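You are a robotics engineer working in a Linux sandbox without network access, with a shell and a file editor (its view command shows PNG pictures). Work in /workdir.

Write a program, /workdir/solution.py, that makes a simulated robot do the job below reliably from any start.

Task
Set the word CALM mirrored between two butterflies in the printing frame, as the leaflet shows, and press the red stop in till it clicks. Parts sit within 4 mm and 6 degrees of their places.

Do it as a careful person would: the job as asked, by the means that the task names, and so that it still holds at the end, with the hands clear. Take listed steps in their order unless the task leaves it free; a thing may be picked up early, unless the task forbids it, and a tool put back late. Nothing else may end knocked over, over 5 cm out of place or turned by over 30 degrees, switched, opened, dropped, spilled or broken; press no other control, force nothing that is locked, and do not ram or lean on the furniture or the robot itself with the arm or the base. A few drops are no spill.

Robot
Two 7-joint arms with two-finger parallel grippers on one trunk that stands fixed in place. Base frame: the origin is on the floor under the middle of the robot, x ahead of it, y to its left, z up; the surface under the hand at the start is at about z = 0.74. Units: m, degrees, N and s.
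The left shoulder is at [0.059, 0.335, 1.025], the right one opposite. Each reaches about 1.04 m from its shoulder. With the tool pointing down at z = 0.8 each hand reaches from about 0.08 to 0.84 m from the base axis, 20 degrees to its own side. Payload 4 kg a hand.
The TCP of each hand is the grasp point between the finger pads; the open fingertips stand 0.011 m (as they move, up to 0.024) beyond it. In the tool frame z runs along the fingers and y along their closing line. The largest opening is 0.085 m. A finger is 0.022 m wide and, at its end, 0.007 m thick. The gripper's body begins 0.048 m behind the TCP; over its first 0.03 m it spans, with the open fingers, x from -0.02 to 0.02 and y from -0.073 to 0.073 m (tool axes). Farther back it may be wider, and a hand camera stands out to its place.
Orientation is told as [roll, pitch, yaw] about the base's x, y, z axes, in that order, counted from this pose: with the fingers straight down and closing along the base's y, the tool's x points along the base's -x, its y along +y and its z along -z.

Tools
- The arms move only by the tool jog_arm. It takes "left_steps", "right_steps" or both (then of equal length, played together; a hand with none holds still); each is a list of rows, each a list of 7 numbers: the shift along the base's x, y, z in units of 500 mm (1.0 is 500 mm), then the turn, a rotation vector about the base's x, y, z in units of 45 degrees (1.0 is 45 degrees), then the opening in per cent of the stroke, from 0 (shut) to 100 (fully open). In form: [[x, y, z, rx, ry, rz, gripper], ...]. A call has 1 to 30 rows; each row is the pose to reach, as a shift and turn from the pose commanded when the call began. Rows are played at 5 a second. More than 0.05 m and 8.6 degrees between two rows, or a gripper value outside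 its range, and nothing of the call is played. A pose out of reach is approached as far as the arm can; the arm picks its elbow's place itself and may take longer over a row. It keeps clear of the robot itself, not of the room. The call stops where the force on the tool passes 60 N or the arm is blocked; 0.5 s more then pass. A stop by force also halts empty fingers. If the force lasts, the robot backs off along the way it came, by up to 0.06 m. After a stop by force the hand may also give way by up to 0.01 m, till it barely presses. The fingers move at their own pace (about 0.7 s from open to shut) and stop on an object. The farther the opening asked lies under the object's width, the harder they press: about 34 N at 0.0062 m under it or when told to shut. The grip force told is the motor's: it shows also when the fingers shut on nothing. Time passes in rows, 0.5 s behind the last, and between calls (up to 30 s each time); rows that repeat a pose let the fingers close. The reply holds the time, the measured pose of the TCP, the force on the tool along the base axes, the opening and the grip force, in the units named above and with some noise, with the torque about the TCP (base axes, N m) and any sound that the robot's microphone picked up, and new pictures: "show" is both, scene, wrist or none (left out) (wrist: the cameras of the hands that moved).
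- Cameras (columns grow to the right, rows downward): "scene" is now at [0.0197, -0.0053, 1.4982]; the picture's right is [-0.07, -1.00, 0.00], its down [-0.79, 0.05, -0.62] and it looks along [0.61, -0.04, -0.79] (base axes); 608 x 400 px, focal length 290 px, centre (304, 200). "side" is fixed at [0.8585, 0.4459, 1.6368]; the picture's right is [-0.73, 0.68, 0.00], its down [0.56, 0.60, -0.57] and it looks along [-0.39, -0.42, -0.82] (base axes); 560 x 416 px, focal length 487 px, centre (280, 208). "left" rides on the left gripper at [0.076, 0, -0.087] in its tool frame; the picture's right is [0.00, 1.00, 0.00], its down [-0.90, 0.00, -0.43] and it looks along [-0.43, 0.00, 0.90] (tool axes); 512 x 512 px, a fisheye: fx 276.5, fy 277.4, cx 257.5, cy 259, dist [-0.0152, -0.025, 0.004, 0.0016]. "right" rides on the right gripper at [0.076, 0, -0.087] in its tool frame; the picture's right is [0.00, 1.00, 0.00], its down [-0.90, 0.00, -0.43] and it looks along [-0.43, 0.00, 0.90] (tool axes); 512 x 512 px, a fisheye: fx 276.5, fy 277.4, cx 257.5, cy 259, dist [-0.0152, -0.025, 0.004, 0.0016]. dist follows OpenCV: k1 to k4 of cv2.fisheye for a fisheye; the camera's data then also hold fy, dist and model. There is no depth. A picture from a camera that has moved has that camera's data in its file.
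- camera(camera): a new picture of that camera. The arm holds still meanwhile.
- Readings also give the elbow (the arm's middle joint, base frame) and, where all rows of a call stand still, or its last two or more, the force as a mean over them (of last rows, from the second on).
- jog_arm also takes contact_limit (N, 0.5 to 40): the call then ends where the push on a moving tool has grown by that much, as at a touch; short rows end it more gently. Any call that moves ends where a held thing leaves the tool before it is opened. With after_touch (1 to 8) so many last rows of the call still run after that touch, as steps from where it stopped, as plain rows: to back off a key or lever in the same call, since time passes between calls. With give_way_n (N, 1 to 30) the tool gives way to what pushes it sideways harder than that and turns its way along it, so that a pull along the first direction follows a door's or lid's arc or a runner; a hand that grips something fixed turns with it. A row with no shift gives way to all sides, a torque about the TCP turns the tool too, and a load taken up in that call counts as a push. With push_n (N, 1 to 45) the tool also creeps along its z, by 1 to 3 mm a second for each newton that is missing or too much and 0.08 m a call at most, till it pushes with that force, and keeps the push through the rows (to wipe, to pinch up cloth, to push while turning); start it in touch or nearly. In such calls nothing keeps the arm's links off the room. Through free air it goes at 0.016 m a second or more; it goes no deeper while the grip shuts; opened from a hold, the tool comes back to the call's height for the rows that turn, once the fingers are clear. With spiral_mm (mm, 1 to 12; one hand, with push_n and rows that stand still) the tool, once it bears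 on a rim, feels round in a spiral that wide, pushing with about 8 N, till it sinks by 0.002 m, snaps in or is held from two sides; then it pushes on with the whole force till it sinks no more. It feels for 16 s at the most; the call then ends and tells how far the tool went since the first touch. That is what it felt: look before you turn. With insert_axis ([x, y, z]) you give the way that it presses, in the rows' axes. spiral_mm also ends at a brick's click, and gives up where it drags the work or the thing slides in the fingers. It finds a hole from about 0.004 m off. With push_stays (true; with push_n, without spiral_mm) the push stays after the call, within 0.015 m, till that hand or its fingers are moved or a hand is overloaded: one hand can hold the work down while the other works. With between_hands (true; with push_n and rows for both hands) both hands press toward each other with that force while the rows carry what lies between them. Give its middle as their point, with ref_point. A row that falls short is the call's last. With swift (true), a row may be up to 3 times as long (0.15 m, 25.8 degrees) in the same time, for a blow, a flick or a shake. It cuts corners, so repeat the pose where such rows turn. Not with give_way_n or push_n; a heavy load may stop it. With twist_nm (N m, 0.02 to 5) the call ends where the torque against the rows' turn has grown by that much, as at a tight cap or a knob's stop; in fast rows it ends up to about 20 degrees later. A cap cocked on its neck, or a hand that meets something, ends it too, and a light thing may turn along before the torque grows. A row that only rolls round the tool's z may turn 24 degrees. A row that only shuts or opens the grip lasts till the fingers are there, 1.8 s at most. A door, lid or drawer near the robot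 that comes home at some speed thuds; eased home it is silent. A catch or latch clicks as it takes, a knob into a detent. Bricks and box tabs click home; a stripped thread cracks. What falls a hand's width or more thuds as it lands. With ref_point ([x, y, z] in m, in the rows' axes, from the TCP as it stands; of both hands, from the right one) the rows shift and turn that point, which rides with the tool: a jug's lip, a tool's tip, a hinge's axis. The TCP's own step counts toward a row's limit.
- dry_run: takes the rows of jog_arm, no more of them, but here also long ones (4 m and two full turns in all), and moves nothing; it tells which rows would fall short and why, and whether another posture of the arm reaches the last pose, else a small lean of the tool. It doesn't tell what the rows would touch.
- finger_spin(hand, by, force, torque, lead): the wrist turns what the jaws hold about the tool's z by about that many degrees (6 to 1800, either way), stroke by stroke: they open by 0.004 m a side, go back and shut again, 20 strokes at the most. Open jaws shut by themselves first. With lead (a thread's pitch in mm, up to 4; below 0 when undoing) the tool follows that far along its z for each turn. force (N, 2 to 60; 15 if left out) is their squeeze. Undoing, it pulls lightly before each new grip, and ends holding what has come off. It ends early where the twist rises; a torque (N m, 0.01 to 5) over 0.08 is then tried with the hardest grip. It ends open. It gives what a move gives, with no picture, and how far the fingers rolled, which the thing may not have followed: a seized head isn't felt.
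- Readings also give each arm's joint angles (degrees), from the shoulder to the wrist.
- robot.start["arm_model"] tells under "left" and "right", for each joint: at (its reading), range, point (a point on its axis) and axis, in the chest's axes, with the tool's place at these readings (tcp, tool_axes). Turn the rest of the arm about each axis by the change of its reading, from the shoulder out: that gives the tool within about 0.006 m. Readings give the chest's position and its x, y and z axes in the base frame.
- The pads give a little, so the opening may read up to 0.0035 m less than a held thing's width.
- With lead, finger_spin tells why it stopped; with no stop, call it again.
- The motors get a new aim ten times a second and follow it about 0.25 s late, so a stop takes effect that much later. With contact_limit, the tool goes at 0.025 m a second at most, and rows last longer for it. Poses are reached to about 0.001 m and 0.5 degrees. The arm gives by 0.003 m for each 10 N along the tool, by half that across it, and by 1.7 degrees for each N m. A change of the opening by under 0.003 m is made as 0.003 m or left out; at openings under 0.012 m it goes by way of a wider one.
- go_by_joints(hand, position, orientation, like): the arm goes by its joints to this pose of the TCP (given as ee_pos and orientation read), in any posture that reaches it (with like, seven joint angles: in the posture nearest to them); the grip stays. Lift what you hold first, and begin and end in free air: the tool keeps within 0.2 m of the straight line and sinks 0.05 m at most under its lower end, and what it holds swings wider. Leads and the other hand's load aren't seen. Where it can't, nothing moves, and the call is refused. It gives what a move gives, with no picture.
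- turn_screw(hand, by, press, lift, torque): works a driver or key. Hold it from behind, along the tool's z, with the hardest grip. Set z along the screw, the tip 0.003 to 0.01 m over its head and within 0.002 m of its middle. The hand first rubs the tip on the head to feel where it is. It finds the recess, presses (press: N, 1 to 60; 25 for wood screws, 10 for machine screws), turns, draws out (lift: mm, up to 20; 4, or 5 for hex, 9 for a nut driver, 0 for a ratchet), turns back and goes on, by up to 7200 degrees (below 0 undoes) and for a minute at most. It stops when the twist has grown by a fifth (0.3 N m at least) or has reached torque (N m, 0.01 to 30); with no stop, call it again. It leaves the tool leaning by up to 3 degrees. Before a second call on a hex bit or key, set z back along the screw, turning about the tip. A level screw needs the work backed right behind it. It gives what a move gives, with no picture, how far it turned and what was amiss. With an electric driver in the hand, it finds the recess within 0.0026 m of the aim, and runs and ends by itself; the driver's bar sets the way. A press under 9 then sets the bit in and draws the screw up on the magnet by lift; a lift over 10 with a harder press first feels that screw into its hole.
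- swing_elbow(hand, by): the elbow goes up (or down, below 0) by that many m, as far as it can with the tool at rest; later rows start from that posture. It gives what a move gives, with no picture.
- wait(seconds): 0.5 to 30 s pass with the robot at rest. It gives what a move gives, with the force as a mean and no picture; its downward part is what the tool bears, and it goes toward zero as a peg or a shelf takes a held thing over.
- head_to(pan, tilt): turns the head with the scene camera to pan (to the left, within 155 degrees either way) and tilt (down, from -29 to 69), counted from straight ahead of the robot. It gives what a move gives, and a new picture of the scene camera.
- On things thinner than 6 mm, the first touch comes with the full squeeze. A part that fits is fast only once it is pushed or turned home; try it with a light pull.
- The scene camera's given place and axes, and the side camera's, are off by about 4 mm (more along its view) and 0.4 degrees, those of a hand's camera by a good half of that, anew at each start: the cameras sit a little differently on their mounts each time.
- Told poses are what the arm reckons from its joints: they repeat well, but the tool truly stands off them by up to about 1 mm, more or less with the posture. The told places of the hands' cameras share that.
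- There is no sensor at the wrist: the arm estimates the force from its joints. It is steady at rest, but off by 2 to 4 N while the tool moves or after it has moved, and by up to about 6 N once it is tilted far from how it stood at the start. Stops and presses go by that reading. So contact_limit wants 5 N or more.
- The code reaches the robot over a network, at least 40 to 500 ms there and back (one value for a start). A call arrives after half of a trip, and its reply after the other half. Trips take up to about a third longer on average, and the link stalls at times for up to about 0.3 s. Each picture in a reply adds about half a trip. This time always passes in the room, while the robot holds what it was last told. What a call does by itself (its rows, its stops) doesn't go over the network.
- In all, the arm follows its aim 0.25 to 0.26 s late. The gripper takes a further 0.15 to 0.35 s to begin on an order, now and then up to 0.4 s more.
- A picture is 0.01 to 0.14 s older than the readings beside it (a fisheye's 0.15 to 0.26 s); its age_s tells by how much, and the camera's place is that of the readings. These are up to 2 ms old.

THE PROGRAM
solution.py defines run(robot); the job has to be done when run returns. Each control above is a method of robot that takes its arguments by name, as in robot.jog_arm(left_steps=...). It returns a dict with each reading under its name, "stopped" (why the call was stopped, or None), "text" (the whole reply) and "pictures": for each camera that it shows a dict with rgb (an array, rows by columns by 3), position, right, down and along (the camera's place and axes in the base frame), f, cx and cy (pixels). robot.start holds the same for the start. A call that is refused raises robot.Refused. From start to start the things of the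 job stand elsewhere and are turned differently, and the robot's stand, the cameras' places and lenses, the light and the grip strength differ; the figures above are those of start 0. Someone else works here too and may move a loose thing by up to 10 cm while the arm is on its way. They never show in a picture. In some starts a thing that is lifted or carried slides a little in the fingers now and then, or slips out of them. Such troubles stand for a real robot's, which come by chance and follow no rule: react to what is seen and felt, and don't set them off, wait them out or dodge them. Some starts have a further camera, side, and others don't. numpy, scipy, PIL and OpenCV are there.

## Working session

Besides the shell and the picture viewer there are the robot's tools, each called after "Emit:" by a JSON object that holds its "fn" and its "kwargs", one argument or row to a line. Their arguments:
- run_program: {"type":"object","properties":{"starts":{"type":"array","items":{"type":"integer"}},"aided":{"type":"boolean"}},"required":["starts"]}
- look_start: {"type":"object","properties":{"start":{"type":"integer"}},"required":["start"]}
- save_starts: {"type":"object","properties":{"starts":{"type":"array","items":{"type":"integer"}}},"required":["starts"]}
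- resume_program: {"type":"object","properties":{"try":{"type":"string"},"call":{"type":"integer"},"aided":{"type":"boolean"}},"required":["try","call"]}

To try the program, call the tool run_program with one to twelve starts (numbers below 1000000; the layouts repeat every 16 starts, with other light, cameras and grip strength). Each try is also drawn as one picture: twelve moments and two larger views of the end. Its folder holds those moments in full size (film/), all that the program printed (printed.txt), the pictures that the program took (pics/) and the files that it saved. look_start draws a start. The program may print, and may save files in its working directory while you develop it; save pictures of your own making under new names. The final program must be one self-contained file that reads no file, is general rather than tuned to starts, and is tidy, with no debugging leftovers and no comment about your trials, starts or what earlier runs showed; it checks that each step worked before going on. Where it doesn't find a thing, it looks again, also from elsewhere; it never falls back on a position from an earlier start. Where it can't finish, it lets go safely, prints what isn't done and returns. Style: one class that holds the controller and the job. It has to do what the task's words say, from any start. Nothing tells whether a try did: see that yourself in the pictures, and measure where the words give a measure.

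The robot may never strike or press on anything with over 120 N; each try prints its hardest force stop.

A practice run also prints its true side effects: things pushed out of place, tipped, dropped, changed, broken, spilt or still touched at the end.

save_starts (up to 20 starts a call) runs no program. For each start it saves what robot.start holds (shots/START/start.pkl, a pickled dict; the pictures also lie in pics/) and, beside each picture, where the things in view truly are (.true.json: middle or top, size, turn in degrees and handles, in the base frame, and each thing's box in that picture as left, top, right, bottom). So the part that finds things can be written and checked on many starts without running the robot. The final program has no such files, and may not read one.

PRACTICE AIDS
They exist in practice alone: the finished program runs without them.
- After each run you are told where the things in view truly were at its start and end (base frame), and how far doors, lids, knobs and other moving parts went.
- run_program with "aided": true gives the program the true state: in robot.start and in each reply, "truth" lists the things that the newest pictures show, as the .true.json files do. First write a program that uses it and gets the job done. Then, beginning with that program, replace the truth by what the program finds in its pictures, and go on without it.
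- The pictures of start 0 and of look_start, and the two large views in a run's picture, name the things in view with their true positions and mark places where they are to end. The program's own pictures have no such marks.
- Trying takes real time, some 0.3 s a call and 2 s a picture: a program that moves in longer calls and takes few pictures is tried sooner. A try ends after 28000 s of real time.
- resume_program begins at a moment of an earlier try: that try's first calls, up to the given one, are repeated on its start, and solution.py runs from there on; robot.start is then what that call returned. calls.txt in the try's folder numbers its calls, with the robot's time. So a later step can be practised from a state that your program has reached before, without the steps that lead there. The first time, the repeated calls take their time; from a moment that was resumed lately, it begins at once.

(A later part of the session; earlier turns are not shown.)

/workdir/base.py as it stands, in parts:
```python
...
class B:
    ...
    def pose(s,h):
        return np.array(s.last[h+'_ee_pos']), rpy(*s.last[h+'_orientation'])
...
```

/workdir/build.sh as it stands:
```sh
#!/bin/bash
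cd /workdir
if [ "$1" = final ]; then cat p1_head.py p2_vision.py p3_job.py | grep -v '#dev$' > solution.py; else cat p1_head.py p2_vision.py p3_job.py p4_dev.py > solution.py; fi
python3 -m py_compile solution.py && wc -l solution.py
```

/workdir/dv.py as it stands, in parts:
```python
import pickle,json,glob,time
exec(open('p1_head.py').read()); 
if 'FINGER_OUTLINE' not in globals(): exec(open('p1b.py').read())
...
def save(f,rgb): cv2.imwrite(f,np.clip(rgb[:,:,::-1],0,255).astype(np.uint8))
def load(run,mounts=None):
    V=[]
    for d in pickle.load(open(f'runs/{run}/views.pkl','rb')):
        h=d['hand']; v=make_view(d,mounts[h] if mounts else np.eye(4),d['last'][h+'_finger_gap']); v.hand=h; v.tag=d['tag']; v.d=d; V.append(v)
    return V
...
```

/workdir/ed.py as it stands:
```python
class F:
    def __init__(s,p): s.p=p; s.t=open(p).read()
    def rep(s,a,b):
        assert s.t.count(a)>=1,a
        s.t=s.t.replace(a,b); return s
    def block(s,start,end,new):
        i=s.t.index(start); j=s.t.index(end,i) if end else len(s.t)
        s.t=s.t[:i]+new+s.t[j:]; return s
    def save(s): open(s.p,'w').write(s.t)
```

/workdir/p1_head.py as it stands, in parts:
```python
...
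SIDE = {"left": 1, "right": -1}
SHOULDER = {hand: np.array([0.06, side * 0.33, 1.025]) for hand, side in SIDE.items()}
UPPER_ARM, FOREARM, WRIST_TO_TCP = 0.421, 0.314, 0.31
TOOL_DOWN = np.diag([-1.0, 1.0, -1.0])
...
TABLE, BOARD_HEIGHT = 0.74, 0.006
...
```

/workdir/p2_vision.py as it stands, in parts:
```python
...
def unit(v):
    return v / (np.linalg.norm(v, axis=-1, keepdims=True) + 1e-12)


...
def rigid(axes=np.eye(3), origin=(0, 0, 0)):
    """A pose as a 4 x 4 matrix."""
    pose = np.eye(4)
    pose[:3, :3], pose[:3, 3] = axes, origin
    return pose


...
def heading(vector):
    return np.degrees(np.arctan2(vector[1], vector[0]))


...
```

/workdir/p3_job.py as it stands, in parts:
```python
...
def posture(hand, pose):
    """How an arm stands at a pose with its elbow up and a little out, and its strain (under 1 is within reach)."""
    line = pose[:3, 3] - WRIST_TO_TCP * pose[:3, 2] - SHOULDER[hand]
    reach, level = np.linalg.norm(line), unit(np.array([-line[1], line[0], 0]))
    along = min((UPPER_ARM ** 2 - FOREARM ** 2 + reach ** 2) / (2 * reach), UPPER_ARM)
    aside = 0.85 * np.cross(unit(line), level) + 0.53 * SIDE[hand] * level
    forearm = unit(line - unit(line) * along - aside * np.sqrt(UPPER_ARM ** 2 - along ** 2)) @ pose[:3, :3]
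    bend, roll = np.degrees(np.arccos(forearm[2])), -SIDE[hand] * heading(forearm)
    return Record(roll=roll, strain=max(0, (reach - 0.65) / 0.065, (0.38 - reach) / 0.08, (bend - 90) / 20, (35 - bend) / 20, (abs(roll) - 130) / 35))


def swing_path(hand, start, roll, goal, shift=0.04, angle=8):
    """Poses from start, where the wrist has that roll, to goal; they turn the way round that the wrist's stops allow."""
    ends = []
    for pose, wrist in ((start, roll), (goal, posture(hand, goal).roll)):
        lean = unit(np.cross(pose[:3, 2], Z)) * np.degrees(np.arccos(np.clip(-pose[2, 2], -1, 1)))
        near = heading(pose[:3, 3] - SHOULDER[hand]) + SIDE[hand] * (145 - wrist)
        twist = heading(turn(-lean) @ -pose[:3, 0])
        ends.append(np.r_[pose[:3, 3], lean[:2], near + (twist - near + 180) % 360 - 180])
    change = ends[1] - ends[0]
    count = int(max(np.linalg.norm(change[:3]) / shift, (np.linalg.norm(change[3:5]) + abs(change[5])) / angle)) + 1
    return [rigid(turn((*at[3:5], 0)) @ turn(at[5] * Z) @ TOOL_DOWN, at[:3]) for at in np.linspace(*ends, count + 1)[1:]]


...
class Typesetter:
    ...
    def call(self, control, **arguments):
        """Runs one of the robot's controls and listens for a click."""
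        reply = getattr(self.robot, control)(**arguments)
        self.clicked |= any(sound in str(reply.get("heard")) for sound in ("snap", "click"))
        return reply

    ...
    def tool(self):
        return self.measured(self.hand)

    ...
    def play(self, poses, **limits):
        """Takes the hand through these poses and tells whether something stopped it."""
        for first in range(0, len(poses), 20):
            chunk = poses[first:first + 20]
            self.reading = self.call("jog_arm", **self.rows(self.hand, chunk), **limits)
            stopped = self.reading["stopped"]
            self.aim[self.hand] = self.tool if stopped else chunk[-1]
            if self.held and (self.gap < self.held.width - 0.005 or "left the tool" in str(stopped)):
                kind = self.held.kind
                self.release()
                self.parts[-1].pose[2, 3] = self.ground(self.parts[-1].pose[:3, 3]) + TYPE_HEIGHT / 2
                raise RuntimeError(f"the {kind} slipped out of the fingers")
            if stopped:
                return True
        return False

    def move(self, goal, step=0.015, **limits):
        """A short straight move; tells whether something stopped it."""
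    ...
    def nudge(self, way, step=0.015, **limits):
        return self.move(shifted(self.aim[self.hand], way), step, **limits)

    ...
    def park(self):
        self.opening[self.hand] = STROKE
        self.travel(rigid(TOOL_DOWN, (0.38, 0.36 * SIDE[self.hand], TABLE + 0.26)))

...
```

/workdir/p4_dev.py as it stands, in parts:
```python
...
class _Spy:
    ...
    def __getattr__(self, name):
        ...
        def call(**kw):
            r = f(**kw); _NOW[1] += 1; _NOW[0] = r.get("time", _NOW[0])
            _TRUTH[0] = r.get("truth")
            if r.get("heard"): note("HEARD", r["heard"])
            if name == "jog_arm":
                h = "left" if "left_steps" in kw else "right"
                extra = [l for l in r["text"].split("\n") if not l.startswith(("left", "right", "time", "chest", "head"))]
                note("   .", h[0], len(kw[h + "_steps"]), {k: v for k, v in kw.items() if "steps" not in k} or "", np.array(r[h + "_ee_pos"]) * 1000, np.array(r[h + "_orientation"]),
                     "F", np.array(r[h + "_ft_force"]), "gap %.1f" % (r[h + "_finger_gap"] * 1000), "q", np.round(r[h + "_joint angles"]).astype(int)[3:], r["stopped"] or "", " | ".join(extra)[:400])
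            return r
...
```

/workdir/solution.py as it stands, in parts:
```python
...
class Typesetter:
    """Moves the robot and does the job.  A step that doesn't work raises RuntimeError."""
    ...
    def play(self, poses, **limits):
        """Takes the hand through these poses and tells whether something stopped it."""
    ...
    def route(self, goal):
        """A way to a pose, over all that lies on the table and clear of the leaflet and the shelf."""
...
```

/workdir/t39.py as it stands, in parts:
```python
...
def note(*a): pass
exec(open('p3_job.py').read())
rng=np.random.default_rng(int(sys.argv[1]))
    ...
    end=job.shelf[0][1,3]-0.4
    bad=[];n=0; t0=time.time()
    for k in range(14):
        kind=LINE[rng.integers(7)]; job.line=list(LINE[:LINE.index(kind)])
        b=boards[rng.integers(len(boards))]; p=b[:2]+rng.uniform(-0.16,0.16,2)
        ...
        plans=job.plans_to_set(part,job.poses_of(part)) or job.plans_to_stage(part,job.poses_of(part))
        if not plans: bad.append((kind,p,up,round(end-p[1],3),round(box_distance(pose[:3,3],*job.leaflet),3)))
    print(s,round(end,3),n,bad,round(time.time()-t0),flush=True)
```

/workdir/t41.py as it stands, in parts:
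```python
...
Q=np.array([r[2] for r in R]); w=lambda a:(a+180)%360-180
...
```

```bash
cd /workdir && cat > e4.py <<'E'
from ed import F
j=F('p3_job.py')
j.block('    aside = 0.85 * np.cross','def swing_path(','''    aside = 0.94 * np.cross(unit(line), level) + 0.34 * SIDE[hand] * level
    forearm = unit(line - unit(line) * along - aside * np.sqrt(UPPER_ARM ** 2 - along ** 2))
    bend, roll = np.degrees(np.arccos(forearm @ pose[:3, 2])), -SIDE[hand] * heading(forearm @ pose[:3, :3])
    # The wrist should bend the way that the elbow does, or at least sideways.
    alike = unit(np.cross(aside, line)) @ unit(np.cross(forearm, pose[:3, 2]))
    ahead = bend * (alike + 0.2 * (1 - alike ** 2))
    limits = ((reach - 0.65) / 0.065, (0.38 - reach) / 0.08, (bend - 90) / 20, (32 - ahead) / 20, (abs(roll) - 135) / 35)
    return Record(roll=roll, strain=max(0, *limits))


''')
j.rep('''            self.aim[self.hand] = self.tool
        raise RuntimeError(f"the {self.hand} hand didn't get where it was sent")
''','''            self.aim[self.hand] = self.tool
        self.unwind()
        raise RuntimeError(f"the {self.hand} hand didn't get where it was sent")

    def unwind(self):
        """Takes an arm that is stuck to its parking place by its joints, into a posture like its first."""
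        self.nudge(max(0, TABLE + 0.2 - self.tool[2, 3]) * Z)
        self.reading = self.call("go_by_joints", hand=self.hand, position=list(PARKING[self.hand]), orientation=[0, 0, 0],
                                 like=list(self.robot.start[self.hand + "_joint angles"]))
        self.aim[self.hand] = self.tool
''')
j.rep("rigid(TOOL_DOWN, (0.38, 0.36 * SIDE[self.hand], TABLE + 0.26))","rigid(TOOL_DOWN, PARKING[self.hand])")
j.save()
h=F('p1_head.py')
h.rep("UPPER_ARM, FOREARM,","PARKING = {hand: (0.38, side * 0.36, 1.0) for hand, side in SIDE.items()}\nUPPER_ARM, FOREARM,").save()
E
python3 e4.py; ./build.sh; cat > t42.py <<'E'
from dv import *
exec(open('p3_job.py').read())
R=pickle.load(open('/tmp/R.pkl','rb')); Q=np.array([r[2] for r in R]); w=lambda a:(a+180)%360-180
P=[posture(r[0],r[1]) for r in R]; S=np.array([p.strain for p in P]); roll=np.array([p.roll for p in P])
for t in (0.5,0.8,1,1.2,1.5): k=S<t; print(t,k.mean().round(4),'min q6',Q[k,2].min(),'q5',Q[k,1].min(),Q[k,1].max(),'roll err',np.abs(w(roll-Q[:,3]))[k].max().round(),'q7',Q[k,3].min(),Q[k,3].max())
for lo in range(-180,180,30):
    k=(roll>lo)&(roll<=lo+30)&(S<1)
    if k.any(): print(lo,k.sum(),np.percentile((Q[:,3]-roll)[k],(0,10,50,90,100)))
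E
python3 t42.py; sed -i 's/for k in range(14)/for k in range(40)/; s/kind=LINE\[rng.integers(7)\]/kind=LINE[min(6,rng.integers(12))]/; s/        if not plans: bad/        hard+=bool(plans) and plans[0].cost>9 and up[2]==0\n        if not plans: bad/; s/bad=\[\];n=0/bad=[];n=hard=0/; s/print(s,round(end,3),n,/print(s,round(end,3),n,hard,/' t39.py; for i in 0 1; do OMP_NUM_THREADS=1 python3 t39.py $i $(seq $((i*8)) $((i*8+7))) > /tmp/o$i.txt 2>&1 & done; wait; cat /tmp/o[01].txt
```

```text
1469 solution.py
0.5 0.8336 min q6 18.0 q5 -62.0 80.0 roll err 65.0 q7 -121.0 165.0
0.8 0.896 min q6 12.0 q5 -62.0 85.0 roll err 85.0 q7 -139.0 169.0
1 0.9841 min q6 10.0 q5 -62.0 85.0 roll err 85.0 q7 -139.0 176.0
1.2 0.992 min q6 7.0 q5 -62.0 86.0 roll err 91.0 q7 -139.0 176.0
1.5 0.9936 min q6 1.0 q5 -62.0 96.0 roll err 91.0 q7 -139.0 176.0
-180 9 [15.09 15.21 21.59 23.13 23.2 ]
-150 77 [ 3.73  6.38 25.14 40.57 72.83]
-120 323 [ 0.5  15.24 25.36 45.93 84.61]
-90 352 [ 0.06 12.76 25.03 36.89 67.74]
-60 416 [-2.33  7.98 14.83 26.12 56.12]
-30 306 [-11.8    0.72   8.89  22.42  51.04]
0 823 [-17.35   0.19   6.99  16.72  47.26]
30 765 [-26.12  -8.     2.66  12.16  84.63]
60 342 [-25.65  -9.55  -0.29   7.11  22.39]
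90 383 [-28.83 -15.98  -2.01  10.58  34.65]
120 1148 [-57.4  -20.8   -8.96  -2.52  25.26]
150 621 [-44.56 -19.47  -4.72   9.51  14.73]
0 0.543 39 3 [] 46
1 0.525 39 1 [] 26
2 0.477 36 1 [] 29
3 0.582 39 1 [] 33
4 0.591 40 4 [] 34
5 0.42 40 3 [] 27
6 0.426 39 1 [] 22
7 0.579 40 2 [] 40
8 0.588 40 0 [] 25
9 0.585 40 0 [] 31
10 0.522 40 2 [] 35
11 0.591 40 0 [] 32
12 0.429 37 4 [] 34
13 0.573 39 3 [] 34
14 0.537 40 1 [] 40
15 0.597 40 0 [] 29
```

```bash
cd /workdir && ./build.sh && cat >> solution.py <<'E'
def _run(robot):
    robot.start = dict(robot.start); robot.start["right_joint angles0"] = robot.start["right_joint angles"]
    job = Typesetter(robot); job.reading = dict(robot.start); job.hand = "right"
    robot.start["right_joint angles"] = [-24.2, 31.6, -57.6, 90.4, 27.7, 73.2, 142.3]
    print(job.reading["right_joint angles"])
    job.unwind()
    print(job.reading["text"][-900:])
E
```

```text
1469 solution.py
```

Emit:
{"fn": "resume_program", "kwargs": {
  "try": "021_start23",
  "call": 228
}}

```text
start 23: the program ran to its end; ended at 391 s after 2 calls; force stops 0; side effects: none; picture: runs/022_start23/film.png
truly, at the start (base frame, m): printing frame middle [0.601, -0.011, 0.75], turned -72.0 degrees; butterfly ornament middle [0.601, 0.379, 0.758], turned 32.0 degrees; letter m block middle [0.657, 0.208, 0.758], turned -108.0 degrees; letter l block middle [0.543, -0.337, 0.758], turned -60.0 degrees; letter a block middle [0.473, 0.2, 0.754], turned 6.0 degrees; letter c block middle [0.64, -0.224, 0.758], turned 111.0 degrees; butterfly ornament middle [0.504, -0.414, 0.756], turned 116.0 degrees; end stop middle [0.605, -0.44, 0.754], turned -92.0 degrees; type board middle [0.591, 0.281, 0.743], turned -86.0 degrees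; letter e block middle [0.639, 0.305, 0.758], turned -91.0 degrees; sorts board middle [0.617, -0.335, 0.743], turned -86.0 degrees; letter p block middle [0.674, -0.356, 0.758], turned -82.0 degrees; wood type leaflet middle [0.847, 0.051, 0.873], turned -85.0 degrees
truly, at the end (base frame, m): printing frame middle [0.601, -0.011, 0.75], turned -72.0 degrees; butterfly ornament middle [0.577, 0.063, 0.762], turned -72.0 degrees; letter m block middle [0.587, 0.032, 0.762], turned -72.0 degrees; letter l block middle [0.595, 0.008, 0.762], turned -72.0 degrees; letter a block middle [0.602, -0.015, 0.762], turned -72.0 degrees; letter c block middle [0.61, -0.039, 0.762], turned -72.0 degrees; butterfly ornament middle [0.619, -0.066, 0.762], turned -72.0 degrees; end stop middle [0.605, -0.439, 0.754], turned -92.0 degrees; sorts board middle [0.617, -0.335, 0.743], turned -86.0 degrees; letter p block middle [0.674, -0.356, 0.758], turned -82.0 degrees; type board middle [0.591, 0.281, 0.743], turned -86.0 degrees; letter e block middle [0.639, 0.305, 0.758], turned -91.0 degrees
[-94.5, 94.5, -89.5, 127.6, -72.5, -34.6, -57.1]
                 like=list(self.robot.start[self.hand + "_joint angles"]))
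                             ^^^^^^^^^^^^^^^^^^^^^^^^^^^^^^^^^^^^^^^^^^^^^^^^^^^^^^^^^
  File "solution.py", line 734, in call
    reply = getattr(self.robot, control)(**arguments)
  File "solution.py", line 1448, in call
    r = f(**kw); _NOW[1] += 1; _NOW[0] = r.get("time", _NOW[0])
           ~~~~~~~~~~~~^^
Refused: it found no way there; nothing moved

time [391.0, 1] cpu 0
```

```bash
cd /workdir && ./build.sh && cat >> solution.py <<'E'
def _run(robot):
    job = Typesetter(robot); job.hand = "right"
    def show(t): print(t, job.reading["right_joint angles"], job.reading["right_elbow"], job.reading["right_ee_pos"], job.reading["stopped"], job.reading["text"].split("\n")[-3:])
    show("start")
    job.nudge(max(0, TABLE + 0.2 - job.tool[2, 3]) * Z); show("up")
    for k in range(2):
        try:
            job.reading = robot.swing_elbow(hand="right", by=0.3); show("swing")
        except robot.Refused as e: print(e)
    for like in ([-24.2, 31.6, -57.6, 90.4, 27.7, 73.2, 142.3],):
        try:
            job.reading = robot.go_by_joints(hand="right", position=list(PARKING["right"]), orientation=[0, 0, 0], like=like); show("go")
        except robot.Refused as e: print(e)
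    job.aim["right"] = job.tool
    job.play(job.route(rigid(TOOL_DOWN, PARKING["right"]))); show("park")
E
```

```text
1469 solution.py
```

Emit:
{"fn": "resume_program", "kwargs": {
  "try": "021_start23",
  "call": 228
}}

```text
start 23: the program ran to its end; ended at 407 s after 5 calls; force stops 0; side effects: none; picture: runs/023_start23/film.png
truly, at the start (base frame, m): printing frame middle [0.601, -0.011, 0.75], turned -72.0 degrees; butterfly ornament middle [0.601, 0.379, 0.758], turned 32.0 degrees; letter m block middle [0.657, 0.208, 0.758], turned -108.0 degrees; letter l block middle [0.543, -0.337, 0.758], turned -60.0 degrees; letter a block middle [0.473, 0.2, 0.754], turned 6.0 degrees; letter c block middle [0.64, -0.224, 0.758], turned 111.0 degrees; butterfly ornament middle [0.504, -0.414, 0.756], turned 116.0 degrees; end stop middle [0.605, -0.44, 0.754], turned -92.0 degrees; type board middle [0.591, 0.281, 0.743], turned -86.0 degrees; letter e block middle [0.639, 0.305, 0.758], turned -91.0 degrees; sorts board middle [0.617, -0.335, 0.743], turned -86.0 degrees; letter p block middle [0.674, -0.356, 0.758], turned -82.0 degrees; wood type leaflet middle [0.847, 0.051, 0.873], turned -85.0 degrees
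truly, at the end (base frame, m): printing frame middle [0.601, -0.011, 0.75], turned -72.0 degrees; butterfly ornament middle [0.577, 0.063, 0.762], turned -72.0 degrees; letter m block middle [0.587, 0.032, 0.762], turned -72.0 degrees; letter l block middle [0.595, 0.008, 0.762], turned -72.0 degrees; letter a block middle [0.602, -0.015, 0.762], turned -72.0 degrees; letter c block middle [0.61, -0.039, 0.762], turned -72.0 degrees; butterfly ornament middle [0.619, -0.066, 0.762], turned -72.0 degrees; end stop middle [0.605, -0.439, 0.754], turned -92.0 degrees; type board middle [0.591, 0.281, 0.743], turned -86.0 degrees; sorts board middle [0.617, -0.335, 0.743], turned -86.0 degrees; letter e block middle [0.639, 0.305, 0.758], turned -91.0 degrees; letter p block middle [0.674, -0.356, 0.758], turned -82.0 degrees
start [-94.5, 94.5, -89.5, 127.6, -72.5, -34.6, -57.1] [0.0161, -0.748, 0.9992] [0.5208, -0.4696, 0.8567] None ['head pan, tilt: [-3.9, 58.7]', 'hardest press of base, trunk or arm so far: 62 N', 'stops so far: 1']
up [-94.3, 84.4, -99.2, 126.0, -87.6, -36.3, -55.5] [0.0159, -0.746, 1.0719] [0.5211, -0.4695, 0.9397] None ['head pan, tilt: [-3.9, 58.7]', 'hardest press of base, trunk or arm so far: 62 N', 'stops so far: 1']
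swing [-94.2, 59.0, -75.0, 126.0, -134.4, -2.8, -15.1] [0.024, -0.6859, 1.2471] [0.5213, -0.4691, 0.9397] None ['head pan, tilt: [-3.9, 58.7]', 'hardest press of base, trunk or arm so far: 62 N', 'stops so far: 1']
swing [-94.0, 58.2, -74.2, 126.0, -154.5, -2.2, 4.7] [0.0249, -0.6833, 1.2518] [0.5212, -0.4693, 0.9396] None ['head pan, tilt: [-3.9, 58.7]', 'hardest press of base, trunk or arm so far: 62 N', 'stops so far: 1']
go [-68.0, 31.9, -92.2, 108.6, 33.0, 75.4, 146.2] [0.1302, -0.5361, 1.3849] [0.3799, -0.3602, 0.9999] None ['head pan, tilt: [-3.9, 58.7]', 'hardest press of base, trunk or arm so far: 62 N', 'stops so far: 1']
park [-67.9, 32.0, -92.2, 108.6, 32.9, 75.4, 146.1] [0.1302, -0.5361, 1.3849] [0.3799, -0.3601, 0.9998] None ['head pan, tilt: [-3.9, 58.7]', 'hardest press of base, trunk or arm so far: 62 N', 'stops so far: 1']
time [407.2, 5] cpu 0
```

```bash
cd /workdir && cat > e5.py <<'E'
from ed import F
j=F('p3_job.py')
j.rep('''        self.nudge(max(0, TABLE + 0.2 - self.tool[2, 3]) * Z)
''','''        self.nudge(max(0, TABLE + 0.2 - self.tool[2, 3]) * Z)
        self.call("swing_elbow", hand=self.hand, by=0.3)
''').save()
d=F('p4_dev.py')
d.rep('''.astype(int)[3:], r["stopped"]''','''.astype(int)[3:], "E", np.array(r[h + "_elbow"]), r["stopped"]''').save()
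E
python3 e5.py; ./build.sh
```

```text
1470 solution.py
```

Emit:
{"fn": "run_program", "kwargs": {
  "starts": [23,25,26,28,29,31,32,36,37,39,44,46],
  "aided": true
}}

```text
start 23: the program ran to its end; ended at 452 s after 261 calls; force stops 0; side effects: none; picture: runs/024_start23/film.png
truly, at the start (base frame, m): printing frame middle [0.601, -0.011, 0.75], turned -72.0 degrees; butterfly ornament middle [0.601, 0.379, 0.758], turned 32.0 degrees; letter m block middle [0.657, 0.208, 0.758], turned -108.0 degrees; letter l block middle [0.543, -0.337, 0.758], turned -60.0 degrees; letter a block middle [0.473, 0.2, 0.754], turned 6.0 degrees; letter c block middle [0.64, -0.224, 0.758], turned 111.0 degrees; butterfly ornament middle [0.504, -0.414, 0.756], turned 116.0 degrees; end stop middle [0.605, -0.44, 0.754], turned -92.0 degrees; type board middle [0.591, 0.281, 0.743], turned -86.0 degrees; letter e block middle [0.639, 0.305, 0.758], turned -91.0 degrees; sorts board middle [0.617, -0.335, 0.743], turned -86.0 degrees; letter p block middle [0.674, -0.356, 0.758], turned -82.0 degrees; wood type leaflet middle [0.847, 0.051, 0.873], turned -85.0 degrees
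truly, at the end (base frame, m): printing frame middle [0.601, -0.01, 0.75], turned -72.0 degrees; butterfly ornament middle [0.577, 0.064, 0.762], turned -72.0 degrees; letter m block middle [0.587, 0.033, 0.762], turned -72.0 degrees; letter l block middle [0.595, 0.008, 0.762], turned -72.0 degrees; letter a block middle [0.602, -0.014, 0.762], turned -72.0 degrees; letter c block middle [0.61, -0.038, 0.762], turned -72.0 degrees; butterfly ornament middle [0.619, -0.066, 0.762], turned -72.0 degrees; end stop middle [0.627, -0.091, 0.762], turned 108.0 degrees; type board middle [0.591, 0.281, 0.743], turned -86.0 degrees; sorts board middle [0.617, -0.335, 0.743], turned -86.0 degrees; letter e block middle [0.639, 0.305, 0.758], turned -91.0 degrees; letter p block middle [0.674, -0.356, 0.758], turned -82.0 degrees
Trying again: the stop slipped out of the fingers.
The line is set and the stop has clicked.
time [451.9, 261] cpu 48

start 25: the program ran to its end; ended at 599 s after 271 calls; force stops 0; side effects: none; picture: runs/024_start25/film.png
truly, at the start (base frame, m): printing frame middle [0.645, 0.01, 0.75], turned 116.0 degrees; butterfly ornament middle [0.562, 0.22, 0.758], turned 108.0 degrees; letter m block middle [0.758, 0.166, 0.752], turned 25.0 degrees; letter l block middle [0.546, -0.358, 0.758], turned -87.0 degrees; letter a block middle [0.658, 0.389, 0.758], turned -135.0 degrees; letter c block middle [0.677, -0.274, 0.758], turned 11.0 degrees; butterfly ornament middle [0.616, -0.297, 0.758], turned 57.0 degrees; end stop middle [0.589, -0.406, 0.757], turned -79.0 degrees; type board middle [0.636, 0.292, 0.743], turned -90.0 degrees; letter e block middle [0.686, 0.311, 0.758], turned -95.0 degrees; sorts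 board middle [0.622, -0.318, 0.743], turned -79.0 degrees; letter p block middle [0.681, -0.332, 0.758], turned -75.0 degrees; wood type leaflet middle [0.905, 0.104, 0.873], turned -91.0 degrees
truly, at the end (base frame, m): printing frame middle [0.645, 0.01, 0.75], turned 116.0 degrees; butterfly ornament middle [0.62, 0.063, 0.762], turned 115.0 degrees; letter m block middle [0.665, -0.03, 0.762], turned 116.0 degrees; letter l block middle [0.654, -0.007, 0.762], turned 116.0 degrees; letter a block middle [0.644, 0.014, 0.762], turned 116.0 degrees; letter c block middle [0.633, 0.037, 0.762], turned 116.0 degrees; butterfly ornament middle [0.679, -0.059, 0.762], turned 116.0 degrees; end stop middle [0.608, 0.087, 0.762], turned -65.0 degrees; sorts board middle [0.622, -0.318, 0.743], turned -79.0 degrees; type board middle [0.636, 0.292, 0.743], turned -90.0 degrees; letter p block middle [0.681, -0.332, 0.758], turned -75.0 degrees; letter e block middle [0.686, 0.311, 0.758], turned -95.0 degrees
Trying again: the L slipped out of the fingers.
The line is set and the stop has clicked.
time [598.3, 271] cpu 47

start 26: the program ran to its end; ended at 792 s after 407 calls; force stops 0; side effects: none; picture: runs/024_start26/film.png
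truly, at the start (base frame, m): printing frame middle [0.585, -0.086, 0.75], turned 56.0 degrees; butterfly ornament middle [0.685, 0.246, 0.758], turned -90.0 degrees; letter m block middle [0.558, 0.209, 0.758], turned 87.0 degrees; letter l block middle [0.618, -0.47, 0.758], turned -43.0 degrees; letter a block middle [0.468, 0.295, 0.756], turned -170.0 degrees; letter c block middle [0.625, -0.282, 0.758], turned 173.0 degrees; butterfly ornament middle [0.568, -0.271, 0.758], turned -60.0 degrees; end stop middle [0.486, -0.466, 0.754], turned -97.0 degrees; type board middle [0.587, 0.24, 0.743], turned -88.0 degrees; letter e block middle [0.636, 0.261, 0.758], turned -93.0 degrees; sorts board middle [0.574, -0.368, 0.743], turned -96.0 degrees; letter p block middle [0.626, -0.399, 0.758], turned -92.0 degrees; wood type leaflet middle [0.841, -0.046, 0.873], turned -83.0 degrees
truly, at the end (base frame, m): printing frame middle [0.585, -0.086, 0.75], turned 56.0 degrees; butterfly ornament middle [0.619, -0.038, 0.762], turned 56.0 degrees; letter m block middle [0.561, -0.123, 0.762], turned 56.0 degrees; letter l block middle [0.575, -0.102, 0.762], turned 56.0 degrees; letter a block middle [0.588, -0.083, 0.762], turned 56.0 degrees; letter c block middle [0.603, -0.062, 0.762], turned 56.0 degrees; butterfly ornament middle [0.542, -0.15, 0.762], turned 56.0 degrees; end stop middle [0.634, -0.015, 0.762], turned -123.0 degrees; sorts board middle [0.574, -0.368, 0.743], turned -96.0 degrees; letter p block middle [0.626, -0.399, 0.758], turned -92.0 degrees; type board middle [0.587, 0.24, 0.743], turned -88.0 degrees; letter e block middle [0.638, 0.261, 0.758], turned -93.0 degrees
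Trying again: the right hand didn't get where it was sent.
Trying again: the stop slipped out of the fingers.
Trying again: the stop slipped out of the fingers.
Trying again: the stop doesn't click this way up.
The line is set and the stop has clicked.
time [791.7, 407] cpu 70

start 28: the program ran to its end; ended at 752 s after 350 calls; force stops 0; side effects: none; picture: runs/024_start28/film.png
truly, at the start (base frame, m): printing frame middle [0.615, -0.192, 0.75], turned -143.0 degrees; butterfly ornament middle [0.678, 0.221, 0.758], turned 92.0 degrees; letter m block middle [0.63, 0.097, 0.758], turned -176.0 degrees; letter l block middle [0.676, -0.367, 0.758], turned 141.0 degrees; letter a block middle [0.614, 0.041, 0.758], turned -5.0 degrees; letter c block middle [0.527, -0.499, 0.752], turned 173.0 degrees; butterfly ornament middle [0.544, -0.392, 0.755], turned -161.0 degrees; end stop middle [0.625, -0.566, 0.752], turned -107.0 degrees; sorts board middle [0.664, -0.446, 0.743], turned -92.0 degrees; letter p block middle [0.718, -0.472, 0.758], turned -88.0 degrees; type board middle [0.63, 0.134, 0.743], turned -90.0 degrees; letter e block middle [0.681, 0.154, 0.758], turned -95.0 degrees
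truly, at the end (base frame, m): printing frame middle [0.616, -0.191, 0.75], turned -143.0 degrees; butterfly ornament middle [0.569, -0.226, 0.762], turned -143.0 degrees; letter m block middle [0.652, -0.164, 0.762], turned -143.0 degrees; letter l block middle [0.631, -0.18, 0.762], turned -143.0 degrees; letter a block middle [0.613, -0.194, 0.762], turned -143.0 degrees; letter c block middle [0.592, -0.209, 0.762], turned -143.0 degrees; butterfly ornament middle [0.678, -0.145, 0.762], turned -143.0 degrees; end stop middle [0.547, -0.242, 0.762], turned 36.0 degrees; sorts board middle [0.664, -0.446, 0.743], turned -92.0 degrees; type board middle [0.63, 0.134, 0.743], turned -90.0 degrees; letter p block middle [0.718, -0.472, 0.758], turned -88.0 degrees; letter e block middle [0.681, 0.154, 0.758], turned -95.0 degrees
The line is set and the stop has clicked.
time [751.7, 350] cpu 87

start 29: the program ran to its end; ended at 502 s after 259 calls; force stops 0; side effects: none; picture: runs/024_start29/film.png
truly, at the start (base frame, m): printing frame middle [0.609, -0.038, 0.75], turned -111.0 degrees; butterfly ornament middle [0.676, 0.178, 0.758], turned -114.0 degrees; letter m block middle [0.624, 0.261, 0.758], turned 53.0 degrees; letter l block middle [0.551, -0.338, 0.758], turned -7.0 degrees; letter a block middle [0.614, 0.352, 0.758], turned 100.0 degrees; letter c block middle [0.641, -0.354, 0.758], turned -68.0 degrees; butterfly ornament middle [0.545, -0.217, 0.758], turned 104.0 degrees; end stop middle [0.605, -0.431, 0.751], turned -116.0 degrees; type board middle [0.641, 0.271, 0.743], turned -85.0 degrees; letter e block middle [0.689, 0.295, 0.758], turned -90.0 degrees; sorts board middle [0.64, -0.308, 0.743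], turned -91.0 degrees
truly, at the end (base frame, m): printing frame middle [0.61, -0.037, 0.75], turned -111.0 degrees; butterfly ornament middle [0.637, 0.035, 0.762], turned -111.0 degrees; letter m block middle [0.626, 0.004, 0.762], turned -111.0 degrees; letter l block middle [0.617, -0.019, 0.762], turned -111.0 degrees; letter a block middle [0.608, -0.041, 0.762], turned -111.0 degrees; letter c block middle [0.599, -0.065, 0.762], turned -111.0 degrees; butterfly ornament middle [0.589, -0.093, 0.762], turned -111.0 degrees; end stop middle [0.58, -0.117, 0.762], turned 69.0 degrees; sorts board middle [0.64, -0.308, 0.743], turned -91.0 degrees; type board middle [0.641, 0.271, 0.743], turned -85.0 degrees; letter p block middle [0.694, -0.334, 0.758], turned -87.0 degrees; letter e block middle [0.689, 0.295, 0.758], turned -90.0 degrees
The line is set and the stop has clicked.
time [501.5, 259] cpu 41

start 31: the program ran to its end; ended at 570 s after 283 calls; force stops 0; side effects: none; picture: runs/024_start31/film.png
truly, at the start (base frame, m): printing frame middle [0.708, -0.005, 0.75], turned -12.0 degrees; butterfly ornament middle [0.653, 0.241, 0.758], turned -37.0 degrees; letter m block middle [0.747, 0.337, 0.758], turned 67.0 degrees; letter l block middle [0.625, -0.205, 0.758], turned -133.0 degrees; letter a block middle [0.749, 0.216, 0.758], turned -97.0 degrees; letter c block middle [0.776, -0.217, 0.758], turned -40.0 degrees; butterfly ornament middle [0.574, -0.326, 0.758], turned -156.0 degrees; end stop middle [0.577, -0.403, 0.748], turned -19.0 degrees; sorts board middle [0.693, -0.301, 0.743], turned -105.0 degrees; type board middle [0.666, 0.288, 0.743], turned -108.0 degrees; letter p block middle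 [0.74, -0.339, 0.758], turned -101.0 degrees; letter e block middle [0.72, 0.292, 0.758], turned -113.0 degrees
truly, at the end (base frame, m): printing frame middle [0.708, -0.005, 0.75], turned -12.0 degrees; butterfly ornament middle [0.632, 0.011, 0.762], turned -12.0 degrees; letter m block middle [0.664, 0.005, 0.762], turned -12.0 degrees; letter l block middle [0.689, 0.0, 0.762], turned -12.0 degrees; letter a block middle [0.712, -0.005, 0.762], turned -12.0 degrees; letter c block middle [0.737, -0.011, 0.762], turned -12.0 degrees; butterfly ornament middle [0.765, -0.017, 0.762], turned -12.0 degrees; end stop middle [0.792, -0.023, 0.762], turned 168.0 degrees; type board middle [0.666, 0.288, 0.743], turned -108.0 degrees; sorts board middle [0.693, -0.301, 0.743], turned -105.0 degrees; letter e block middle [0.72, 0.292, 0.758], turned -113.0 degrees; letter p block middle [0.74, -0.339, 0.758], turned -101.0 degrees
The line is set and the stop has clicked.
time [570.2, 283] cpu 46

start 32: the program ran to its end; ended at 741 s after 388 calls; force stops 0; side effects: none; picture: runs/024_start32/film.png
truly, at the start (base frame, m): printing frame middle [0.607, -0.094, 0.75], turned 155.0 degrees; butterfly ornament middle [0.694, 0.245, 0.757], turned -172.0 degrees; letter m block middle [0.507, 0.182, 0.758], turned 4.0 degrees; letter l block middle [0.556, -0.239, 0.758], turned -32.0 degrees; letter a block middle [0.551, 0.386, 0.757], turned 3.0 degrees; letter c block middle [0.485, -0.283, 0.758], turned -1.0 degrees; butterfly ornament middle [0.602, -0.432, 0.758], turned -114.0 degrees; end stop middle [0.531, -0.431, 0.754], turned 57.0 degrees; type board middle [0.581, 0.267, 0.743], turned -96.0 degrees; letter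 e block middle [0.633, 0.281, 0.758], turned -101.0 degrees; sorts board middle [0.589, -0.339, 0.743], turned -93.0 degrees; letter p block middle [0.642, -0.368, 0.758], turned -89.0 degrees
truly, at the end (base frame, m): printing frame middle [0.607, -0.094, 0.75], turned 155.0 degrees; butterfly ornament middle [0.554, -0.069, 0.762], turned 155.0 degrees; letter m block middle [0.648, -0.113, 0.762], turned 155.0 degrees; letter l block middle [0.625, -0.102, 0.762], turned 155.0 degrees; letter a block middle [0.604, -0.092, 0.762], turned 155.0 degrees; letter c block middle [0.58, -0.081, 0.762], turned 155.0 degrees; butterfly ornament middle [0.677, -0.127, 0.762], turned 155.0 degrees; end stop middle [0.53, -0.057, 0.762], turned -25.0 degrees; sorts board middle [0.589, -0.339, 0.743], turned -93.0 degrees; type board middle [0.581, 0.267, 0.743], turned -96.0 degrees; letter p block middle [0.642, -0.368, 0.758], turned -89.0 degrees; letter e block middle [0.633, 0.281, 0.758], turned -101.0 degrees
Trying again: the butterfly slipped out of the fingers.
Trying again: the stop doesn't click this way up.
The line is set and the stop has clicked.
time [740.7, 388] cpu 54

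start 36: the program ran to its end; ended at 768 s after 382 calls; force stops 0; side effects: none; picture: runs/024_start36/film.png
truly, at the start (base frame, m): printing frame middle [0.636, 0.018, 0.75], turned -171.0 degrees; butterfly ornament middle [0.796, 0.196, 0.756], turned -97.0 degrees; letter m block middle [0.657, 0.4, 0.758], turned -139.0 degrees; letter l block middle [0.731, -0.371, 0.758], turned -59.0 degrees; letter a block middle [0.58, 0.318, 0.756], turned -100.0 degrees; letter c block middle [0.573, -0.221, 0.755], turned 126.0 degrees; butterfly ornament middle [0.678, -0.379, 0.758], turned 91.0 degrees; end stop middle [0.622, -0.347, 0.754], turned -121.0 degrees; type board middle [0.695, 0.296, 0.743], turned -100.0 degrees; letter e block middle [0.748, 0.307, 0.758], turned -105.0 degrees; sorts board middle [0.692, -0.272, 0.743], turned -92.0 degrees; letter p block middle [0.746, -0.299, 0.758], turned -88.0 degrees
truly, at the end (base frame, m): printing frame middle [0.637, 0.018, 0.75], turned -171.0 degrees; butterfly ornament middle [0.713, 0.029, 0.762], turned -171.0 degrees; letter m block middle [0.681, 0.025, 0.762], turned -171.0 degrees; letter l block middle [0.656, 0.021, 0.762], turned -171.0 degrees; letter a block middle [0.632, 0.018, 0.762], turned -171.0 degrees; letter c block middle [0.607, 0.014, 0.762], turned -171.0 degrees; butterfly ornament middle [0.579, 0.009, 0.762], turned -171.0 degrees; end stop middle [0.552, 0.005, 0.762], turned 9.0 degrees; type board middle [0.696, 0.296, 0.743], turned -100.0 degrees; sorts board middle [0.692, -0.272, 0.743], turned -92.0 degrees; letter p block middle [0.746, -0.299, 0.758], turned -88.0 degrees; letter e block middle [0.748, 0.307, 0.758],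 turned -105.0 degrees
Trying again: the stop doesn't click this way up.
The line is set and the stop has clicked.
time [767.4, 382] cpu 57

start 37: the program ran to its end; ended at 576 s after 320 calls; force stops 0; side effects: none; picture: runs/024_start37/film.png
truly, at the start (base frame, m): printing frame middle [0.705, -0.173, 0.75], turned 27.0 degrees; butterfly ornament middle [0.605, 0.123, 0.758], turned -84.0 degrees; letter m block middle [0.699, 0.18, 0.758], turned 156.0 degrees; letter l block middle [0.767, -0.526, 0.758], turned 139.0 degrees; letter a block middle [0.593, 0.202, 0.758], turned -130.0 degrees; letter c block middle [0.675, -0.481, 0.758], turned 8.0 degrees; butterfly ornament middle [0.627, -0.437, 0.758], turned -166.0 degrees; end stop middle [0.653, -0.58, 0.754], turned -55.0 degrees; type board middle [0.667, 0.111, 0.743], turned -97.0 degrees; letter e block middle [0.72, 0.125, 0.758], turned -102.0 degrees; sorts board middle [0.687, -0.458, 0.743], turned -71.0 degrees
truly, at the end (base frame, m): printing frame middle [0.705, -0.173, 0.75], turned 27.0 degrees; butterfly ornament middle [0.758, -0.147, 0.762], turned 27.0 degrees; letter m block middle [0.665, -0.193, 0.762], turned 27.0 degrees; letter l block middle [0.688, -0.182, 0.762], turned 27.0 degrees; letter a block middle [0.709, -0.171, 0.762], turned 27.0 degrees; letter c block middle [0.732, -0.16, 0.762], turned 27.0 degrees; butterfly ornament middle [0.636, -0.208, 0.762], turned 27.0 degrees; end stop middle [0.782, -0.135, 0.762], turned -153.0 degrees; sorts board middle [0.687, -0.458, 0.743], turned -71.0 degrees
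The line is set and the stop has clicked.
time [576.0, 320] cpu 51

start 39: the program ran to its end; ended at 565 s after 296 calls; force stops 0; side effects: none; picture: runs/024_start39/film.png
truly, at the start (base frame, m): printing frame middle [0.601, -0.011, 0.75], turned -72.0 degrees; butterfly ornament middle [0.601, 0.379, 0.758], turned 32.0 degrees; letter m block middle [0.657, 0.208, 0.758], turned -108.0 degrees; letter l block middle [0.543, -0.337, 0.758], turned -60.0 degrees; letter a block middle [0.473, 0.2, 0.754], turned 6.0 degrees; letter c block middle [0.64, -0.224, 0.758], turned 111.0 degrees; butterfly ornament middle [0.504, -0.414, 0.756], turned 116.0 degrees; end stop middle [0.605, -0.44, 0.754], turned -92.0 degrees; type board middle [0.591, 0.281, 0.743], turned -86.0 degrees; letter e block middle [0.639, 0.305, 0.758], turned -91.0 degrees; sorts board middle [0.617, -0.335, 0.743], turned -86.0 degrees; letter p block middle [0.674, -0.356, 0.758], turned -82.0 degrees; wood type leaflet middle [0.847, 0.051, 0.873], turned -85.0 degrees
truly, at the end (base frame, m): printing frame middle [0.601, -0.01, 0.75], turned -72.0 degrees; butterfly ornament middle [0.577, 0.063, 0.762], turned -72.0 degrees; letter m block middle [0.587, 0.032, 0.762], turned -72.0 degrees; letter l block middle [0.595, 0.008, 0.762], turned -72.0 degrees; letter a block middle [0.602, -0.015, 0.762], turned -72.0 degrees; letter c block middle [0.61, -0.039, 0.762], turned -72.0 degrees; butterfly ornament middle [0.62, -0.066, 0.762], turned -72.0 degrees; end stop middle [0.628, -0.092, 0.762], turned -72.0 degrees; type board middle [0.591, 0.281, 0.743], turned -86.0 degrees; sorts board middle [0.617, -0.335, 0.743], turned -86.0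 degrees; letter e block middle [0.639, 0.305, 0.758], turned -91.0 degrees; letter p block middle [0.674, -0.356, 0.758], turned -82.0 degrees
Trying again: the stop isn't where it was.
The line is set and the stop has clicked.
time [565.1, 296] cpu 56

start 44: the program ran to its end; ended at 911 s after 387 calls; force stops 0; side effects: none; picture: runs/024_start44/film.png
truly, at the start (base frame, m): printing frame middle [0.615, -0.192, 0.75], turned -143.0 degrees; butterfly ornament middle [0.678, 0.221, 0.758], turned 92.0 degrees; letter m block middle [0.63, 0.097, 0.758], turned -176.0 degrees; letter l block middle [0.676, -0.367, 0.758], turned 141.0 degrees; letter a block middle [0.614, 0.041, 0.758], turned -5.0 degrees; letter c block middle [0.527, -0.499, 0.752], turned 173.0 degrees; butterfly ornament middle [0.544, -0.392, 0.755], turned -161.0 degrees; end stop middle [0.625, -0.566, 0.752], turned -107.0 degrees; type board middle [0.63, 0.134, 0.743], turned -90.0 degrees; letter e block middle [0.681, 0.154, 0.758], turned -95.0 degrees; sorts board middle [0.664, -0.446, 0.743], turned -92.0 degrees; letter p block middle [0.718, -0.472, 0.758], turned -88.0 degrees
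truly, at the end (base frame, m): printing frame middle [0.615, -0.192, 0.75], turned -143.0 degrees; butterfly ornament middle [0.568, -0.227, 0.762], turned -143.0 degrees; letter m block middle [0.651, -0.164, 0.762], turned -143.0 degrees; letter l block middle [0.631, -0.18, 0.762], turned -143.0 degrees; letter a block middle [0.612, -0.194, 0.762], turned -143.0 degrees; letter c block middle [0.591, -0.209, 0.762], turned -143.0 degrees; butterfly ornament middle [0.677, -0.145, 0.762], turned -143.0 degrees; end stop middle [0.547, -0.243, 0.762], turned 37.0 degrees; sorts board middle [0.664, -0.446, 0.743], turned -92.0 degrees; type board middle [0.63, 0.134, 0.743], turned -90.0 degrees; letter p block middle [0.718, -0.472, 0.758], turned -88.0 degrees; letter e block middle [0.681, 0.154, 0.758], turned -95.0 degrees
Trying again: the A slipped out of the fingers.
Trying again: the A slipped out of the fingers.
The line is set and the stop has clicked.
time [911.1, 387] cpu 93

start 46: the program ran to its end; ended at 796 s after 392 calls; force stops 0; side effects: none; picture: runs/024_start46/film.png
truly, at the start (base frame, m): printing frame middle [0.63, -0.07, 0.75], turned -86.0 degrees; butterfly ornament middle [0.609, 0.137, 0.758], turned -160.0 degrees; letter m block middle [0.52, 0.14, 0.758], turned 81.0 degrees; letter l block middle [0.634, -0.338, 0.758], turned 17.0 degrees; letter a block middle [0.59, 0.312, 0.758], turned -49.0 degrees; letter c block middle [0.579, -0.228, 0.752], turned 82.0 degrees; butterfly ornament middle [0.524, -0.358, 0.758], turned 36.0 degrees; end stop middle [0.57, -0.486, 0.751], turned -89.0 degrees; type board middle [0.582, 0.236, 0.743], turned -97.0 degrees; letter e block middle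 [0.634, 0.249, 0.758], turned -102.0 degrees; sorts board middle [0.575, -0.362, 0.743], turned -89.0 degrees; letter p block middle [0.63, -0.387, 0.758], turned -85.0 degrees; wood type leaflet middle [0.842, -0.126, 0.873], turned -89.0 degrees
truly, at the end (base frame, m): printing frame middle [0.63, -0.07, 0.75], turned -86.0 degrees; butterfly ornament middle [0.626, 0.007, 0.762], turned -86.0 degrees; letter m block middle [0.627, -0.025, 0.762], turned -86.0 degrees; letter l block middle [0.629, -0.051, 0.762], turned -86.0 degrees; letter a block middle [0.63, -0.074, 0.762], turned -86.0 degrees; letter c block middle [0.632, -0.1, 0.762], turned -86.0 degrees; butterfly ornament middle [0.634, -0.129, 0.762], turned -86.0 degrees; end stop middle [0.635, -0.156, 0.762], turned 94.0 degrees; sorts board middle [0.575, -0.362, 0.743], turned -89.0 degrees; type board middle [0.582, 0.236, 0.743], turned -97.0 degrees; letter p block middle [0.63, -0.387, 0.758], turned -85.0 degrees; letter e block middle [0.634, 0.249, 0.758], turned -102.0 degrees
Trying again: the stop doesn't click this way up.
The line is set and the stop has clicked.
time [795.5, 392] cpu 68
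```

```bash
cd /workdir && ls && cat build.sh && wc -l p*.py && grep -c "leant\|blocked" runs/024*/log.txt
```

```text
__pycache__
an_held.py
base.py
build.sh
camlib.py
dump.py
dv.py
e1.py
e2.py
e3.py
e4.py
e5.py
ed.py
fitframe.py
lg.sh
mont.py
mounts.pkl
p1_head.py
p1b.py
p2_old.py
p2_vision.py
p3_job.py
p3_old.py
p4_dev.py
pics
runs
shots
solution.py
start0
t1.py
t10.py
t11.py
t12.py
t13.py
t14.py
t15.py
t16.py
t2.py
t20.py
t3.py
t30.py
t31.py
t32.py
t33.py
t34.py
t35.py
t36.py
t37.py
t38.py
t39.py
t4.py
t40.py
t41.py
t42.py
t5.py
t6.py
t7.py
t8.py
t9.py
v
vis0.py
x14.pkl
#!/bin/bash
cd /workdir
if [ "$1" = final ]; then cat p1_head.py p2_vision.py p3_job.py | grep -v '#dev$' > solution.py; else cat p1_head.py p2_vision.py p3_job.py p4_dev.py > solution.py; fi
python3 -m py_compile solution.py && wc -l solution.py
    95 p1_head.py
     1 p1b.py
   492 p2_old.py
   534 p2_vision.py
   800 p3_job.py
   596 p3_old.py
    41 p4_dev.py
  2559 total
runs/024_start23/log.txt:0
runs/024_start25/log.txt:0
runs/024_start26/log.txt:0
runs/024_start28/log.txt:0
runs/024_start29/log.txt:0
runs/024_start31/log.txt:0
runs/024_start32/log.txt:0
runs/024_start36/log.txt:0
runs/024_start37/log.txt:0
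runs/024_start39/log.txt:0
runs/024_start44/log.txt:0
runs/024_start46/log.txt:0
```

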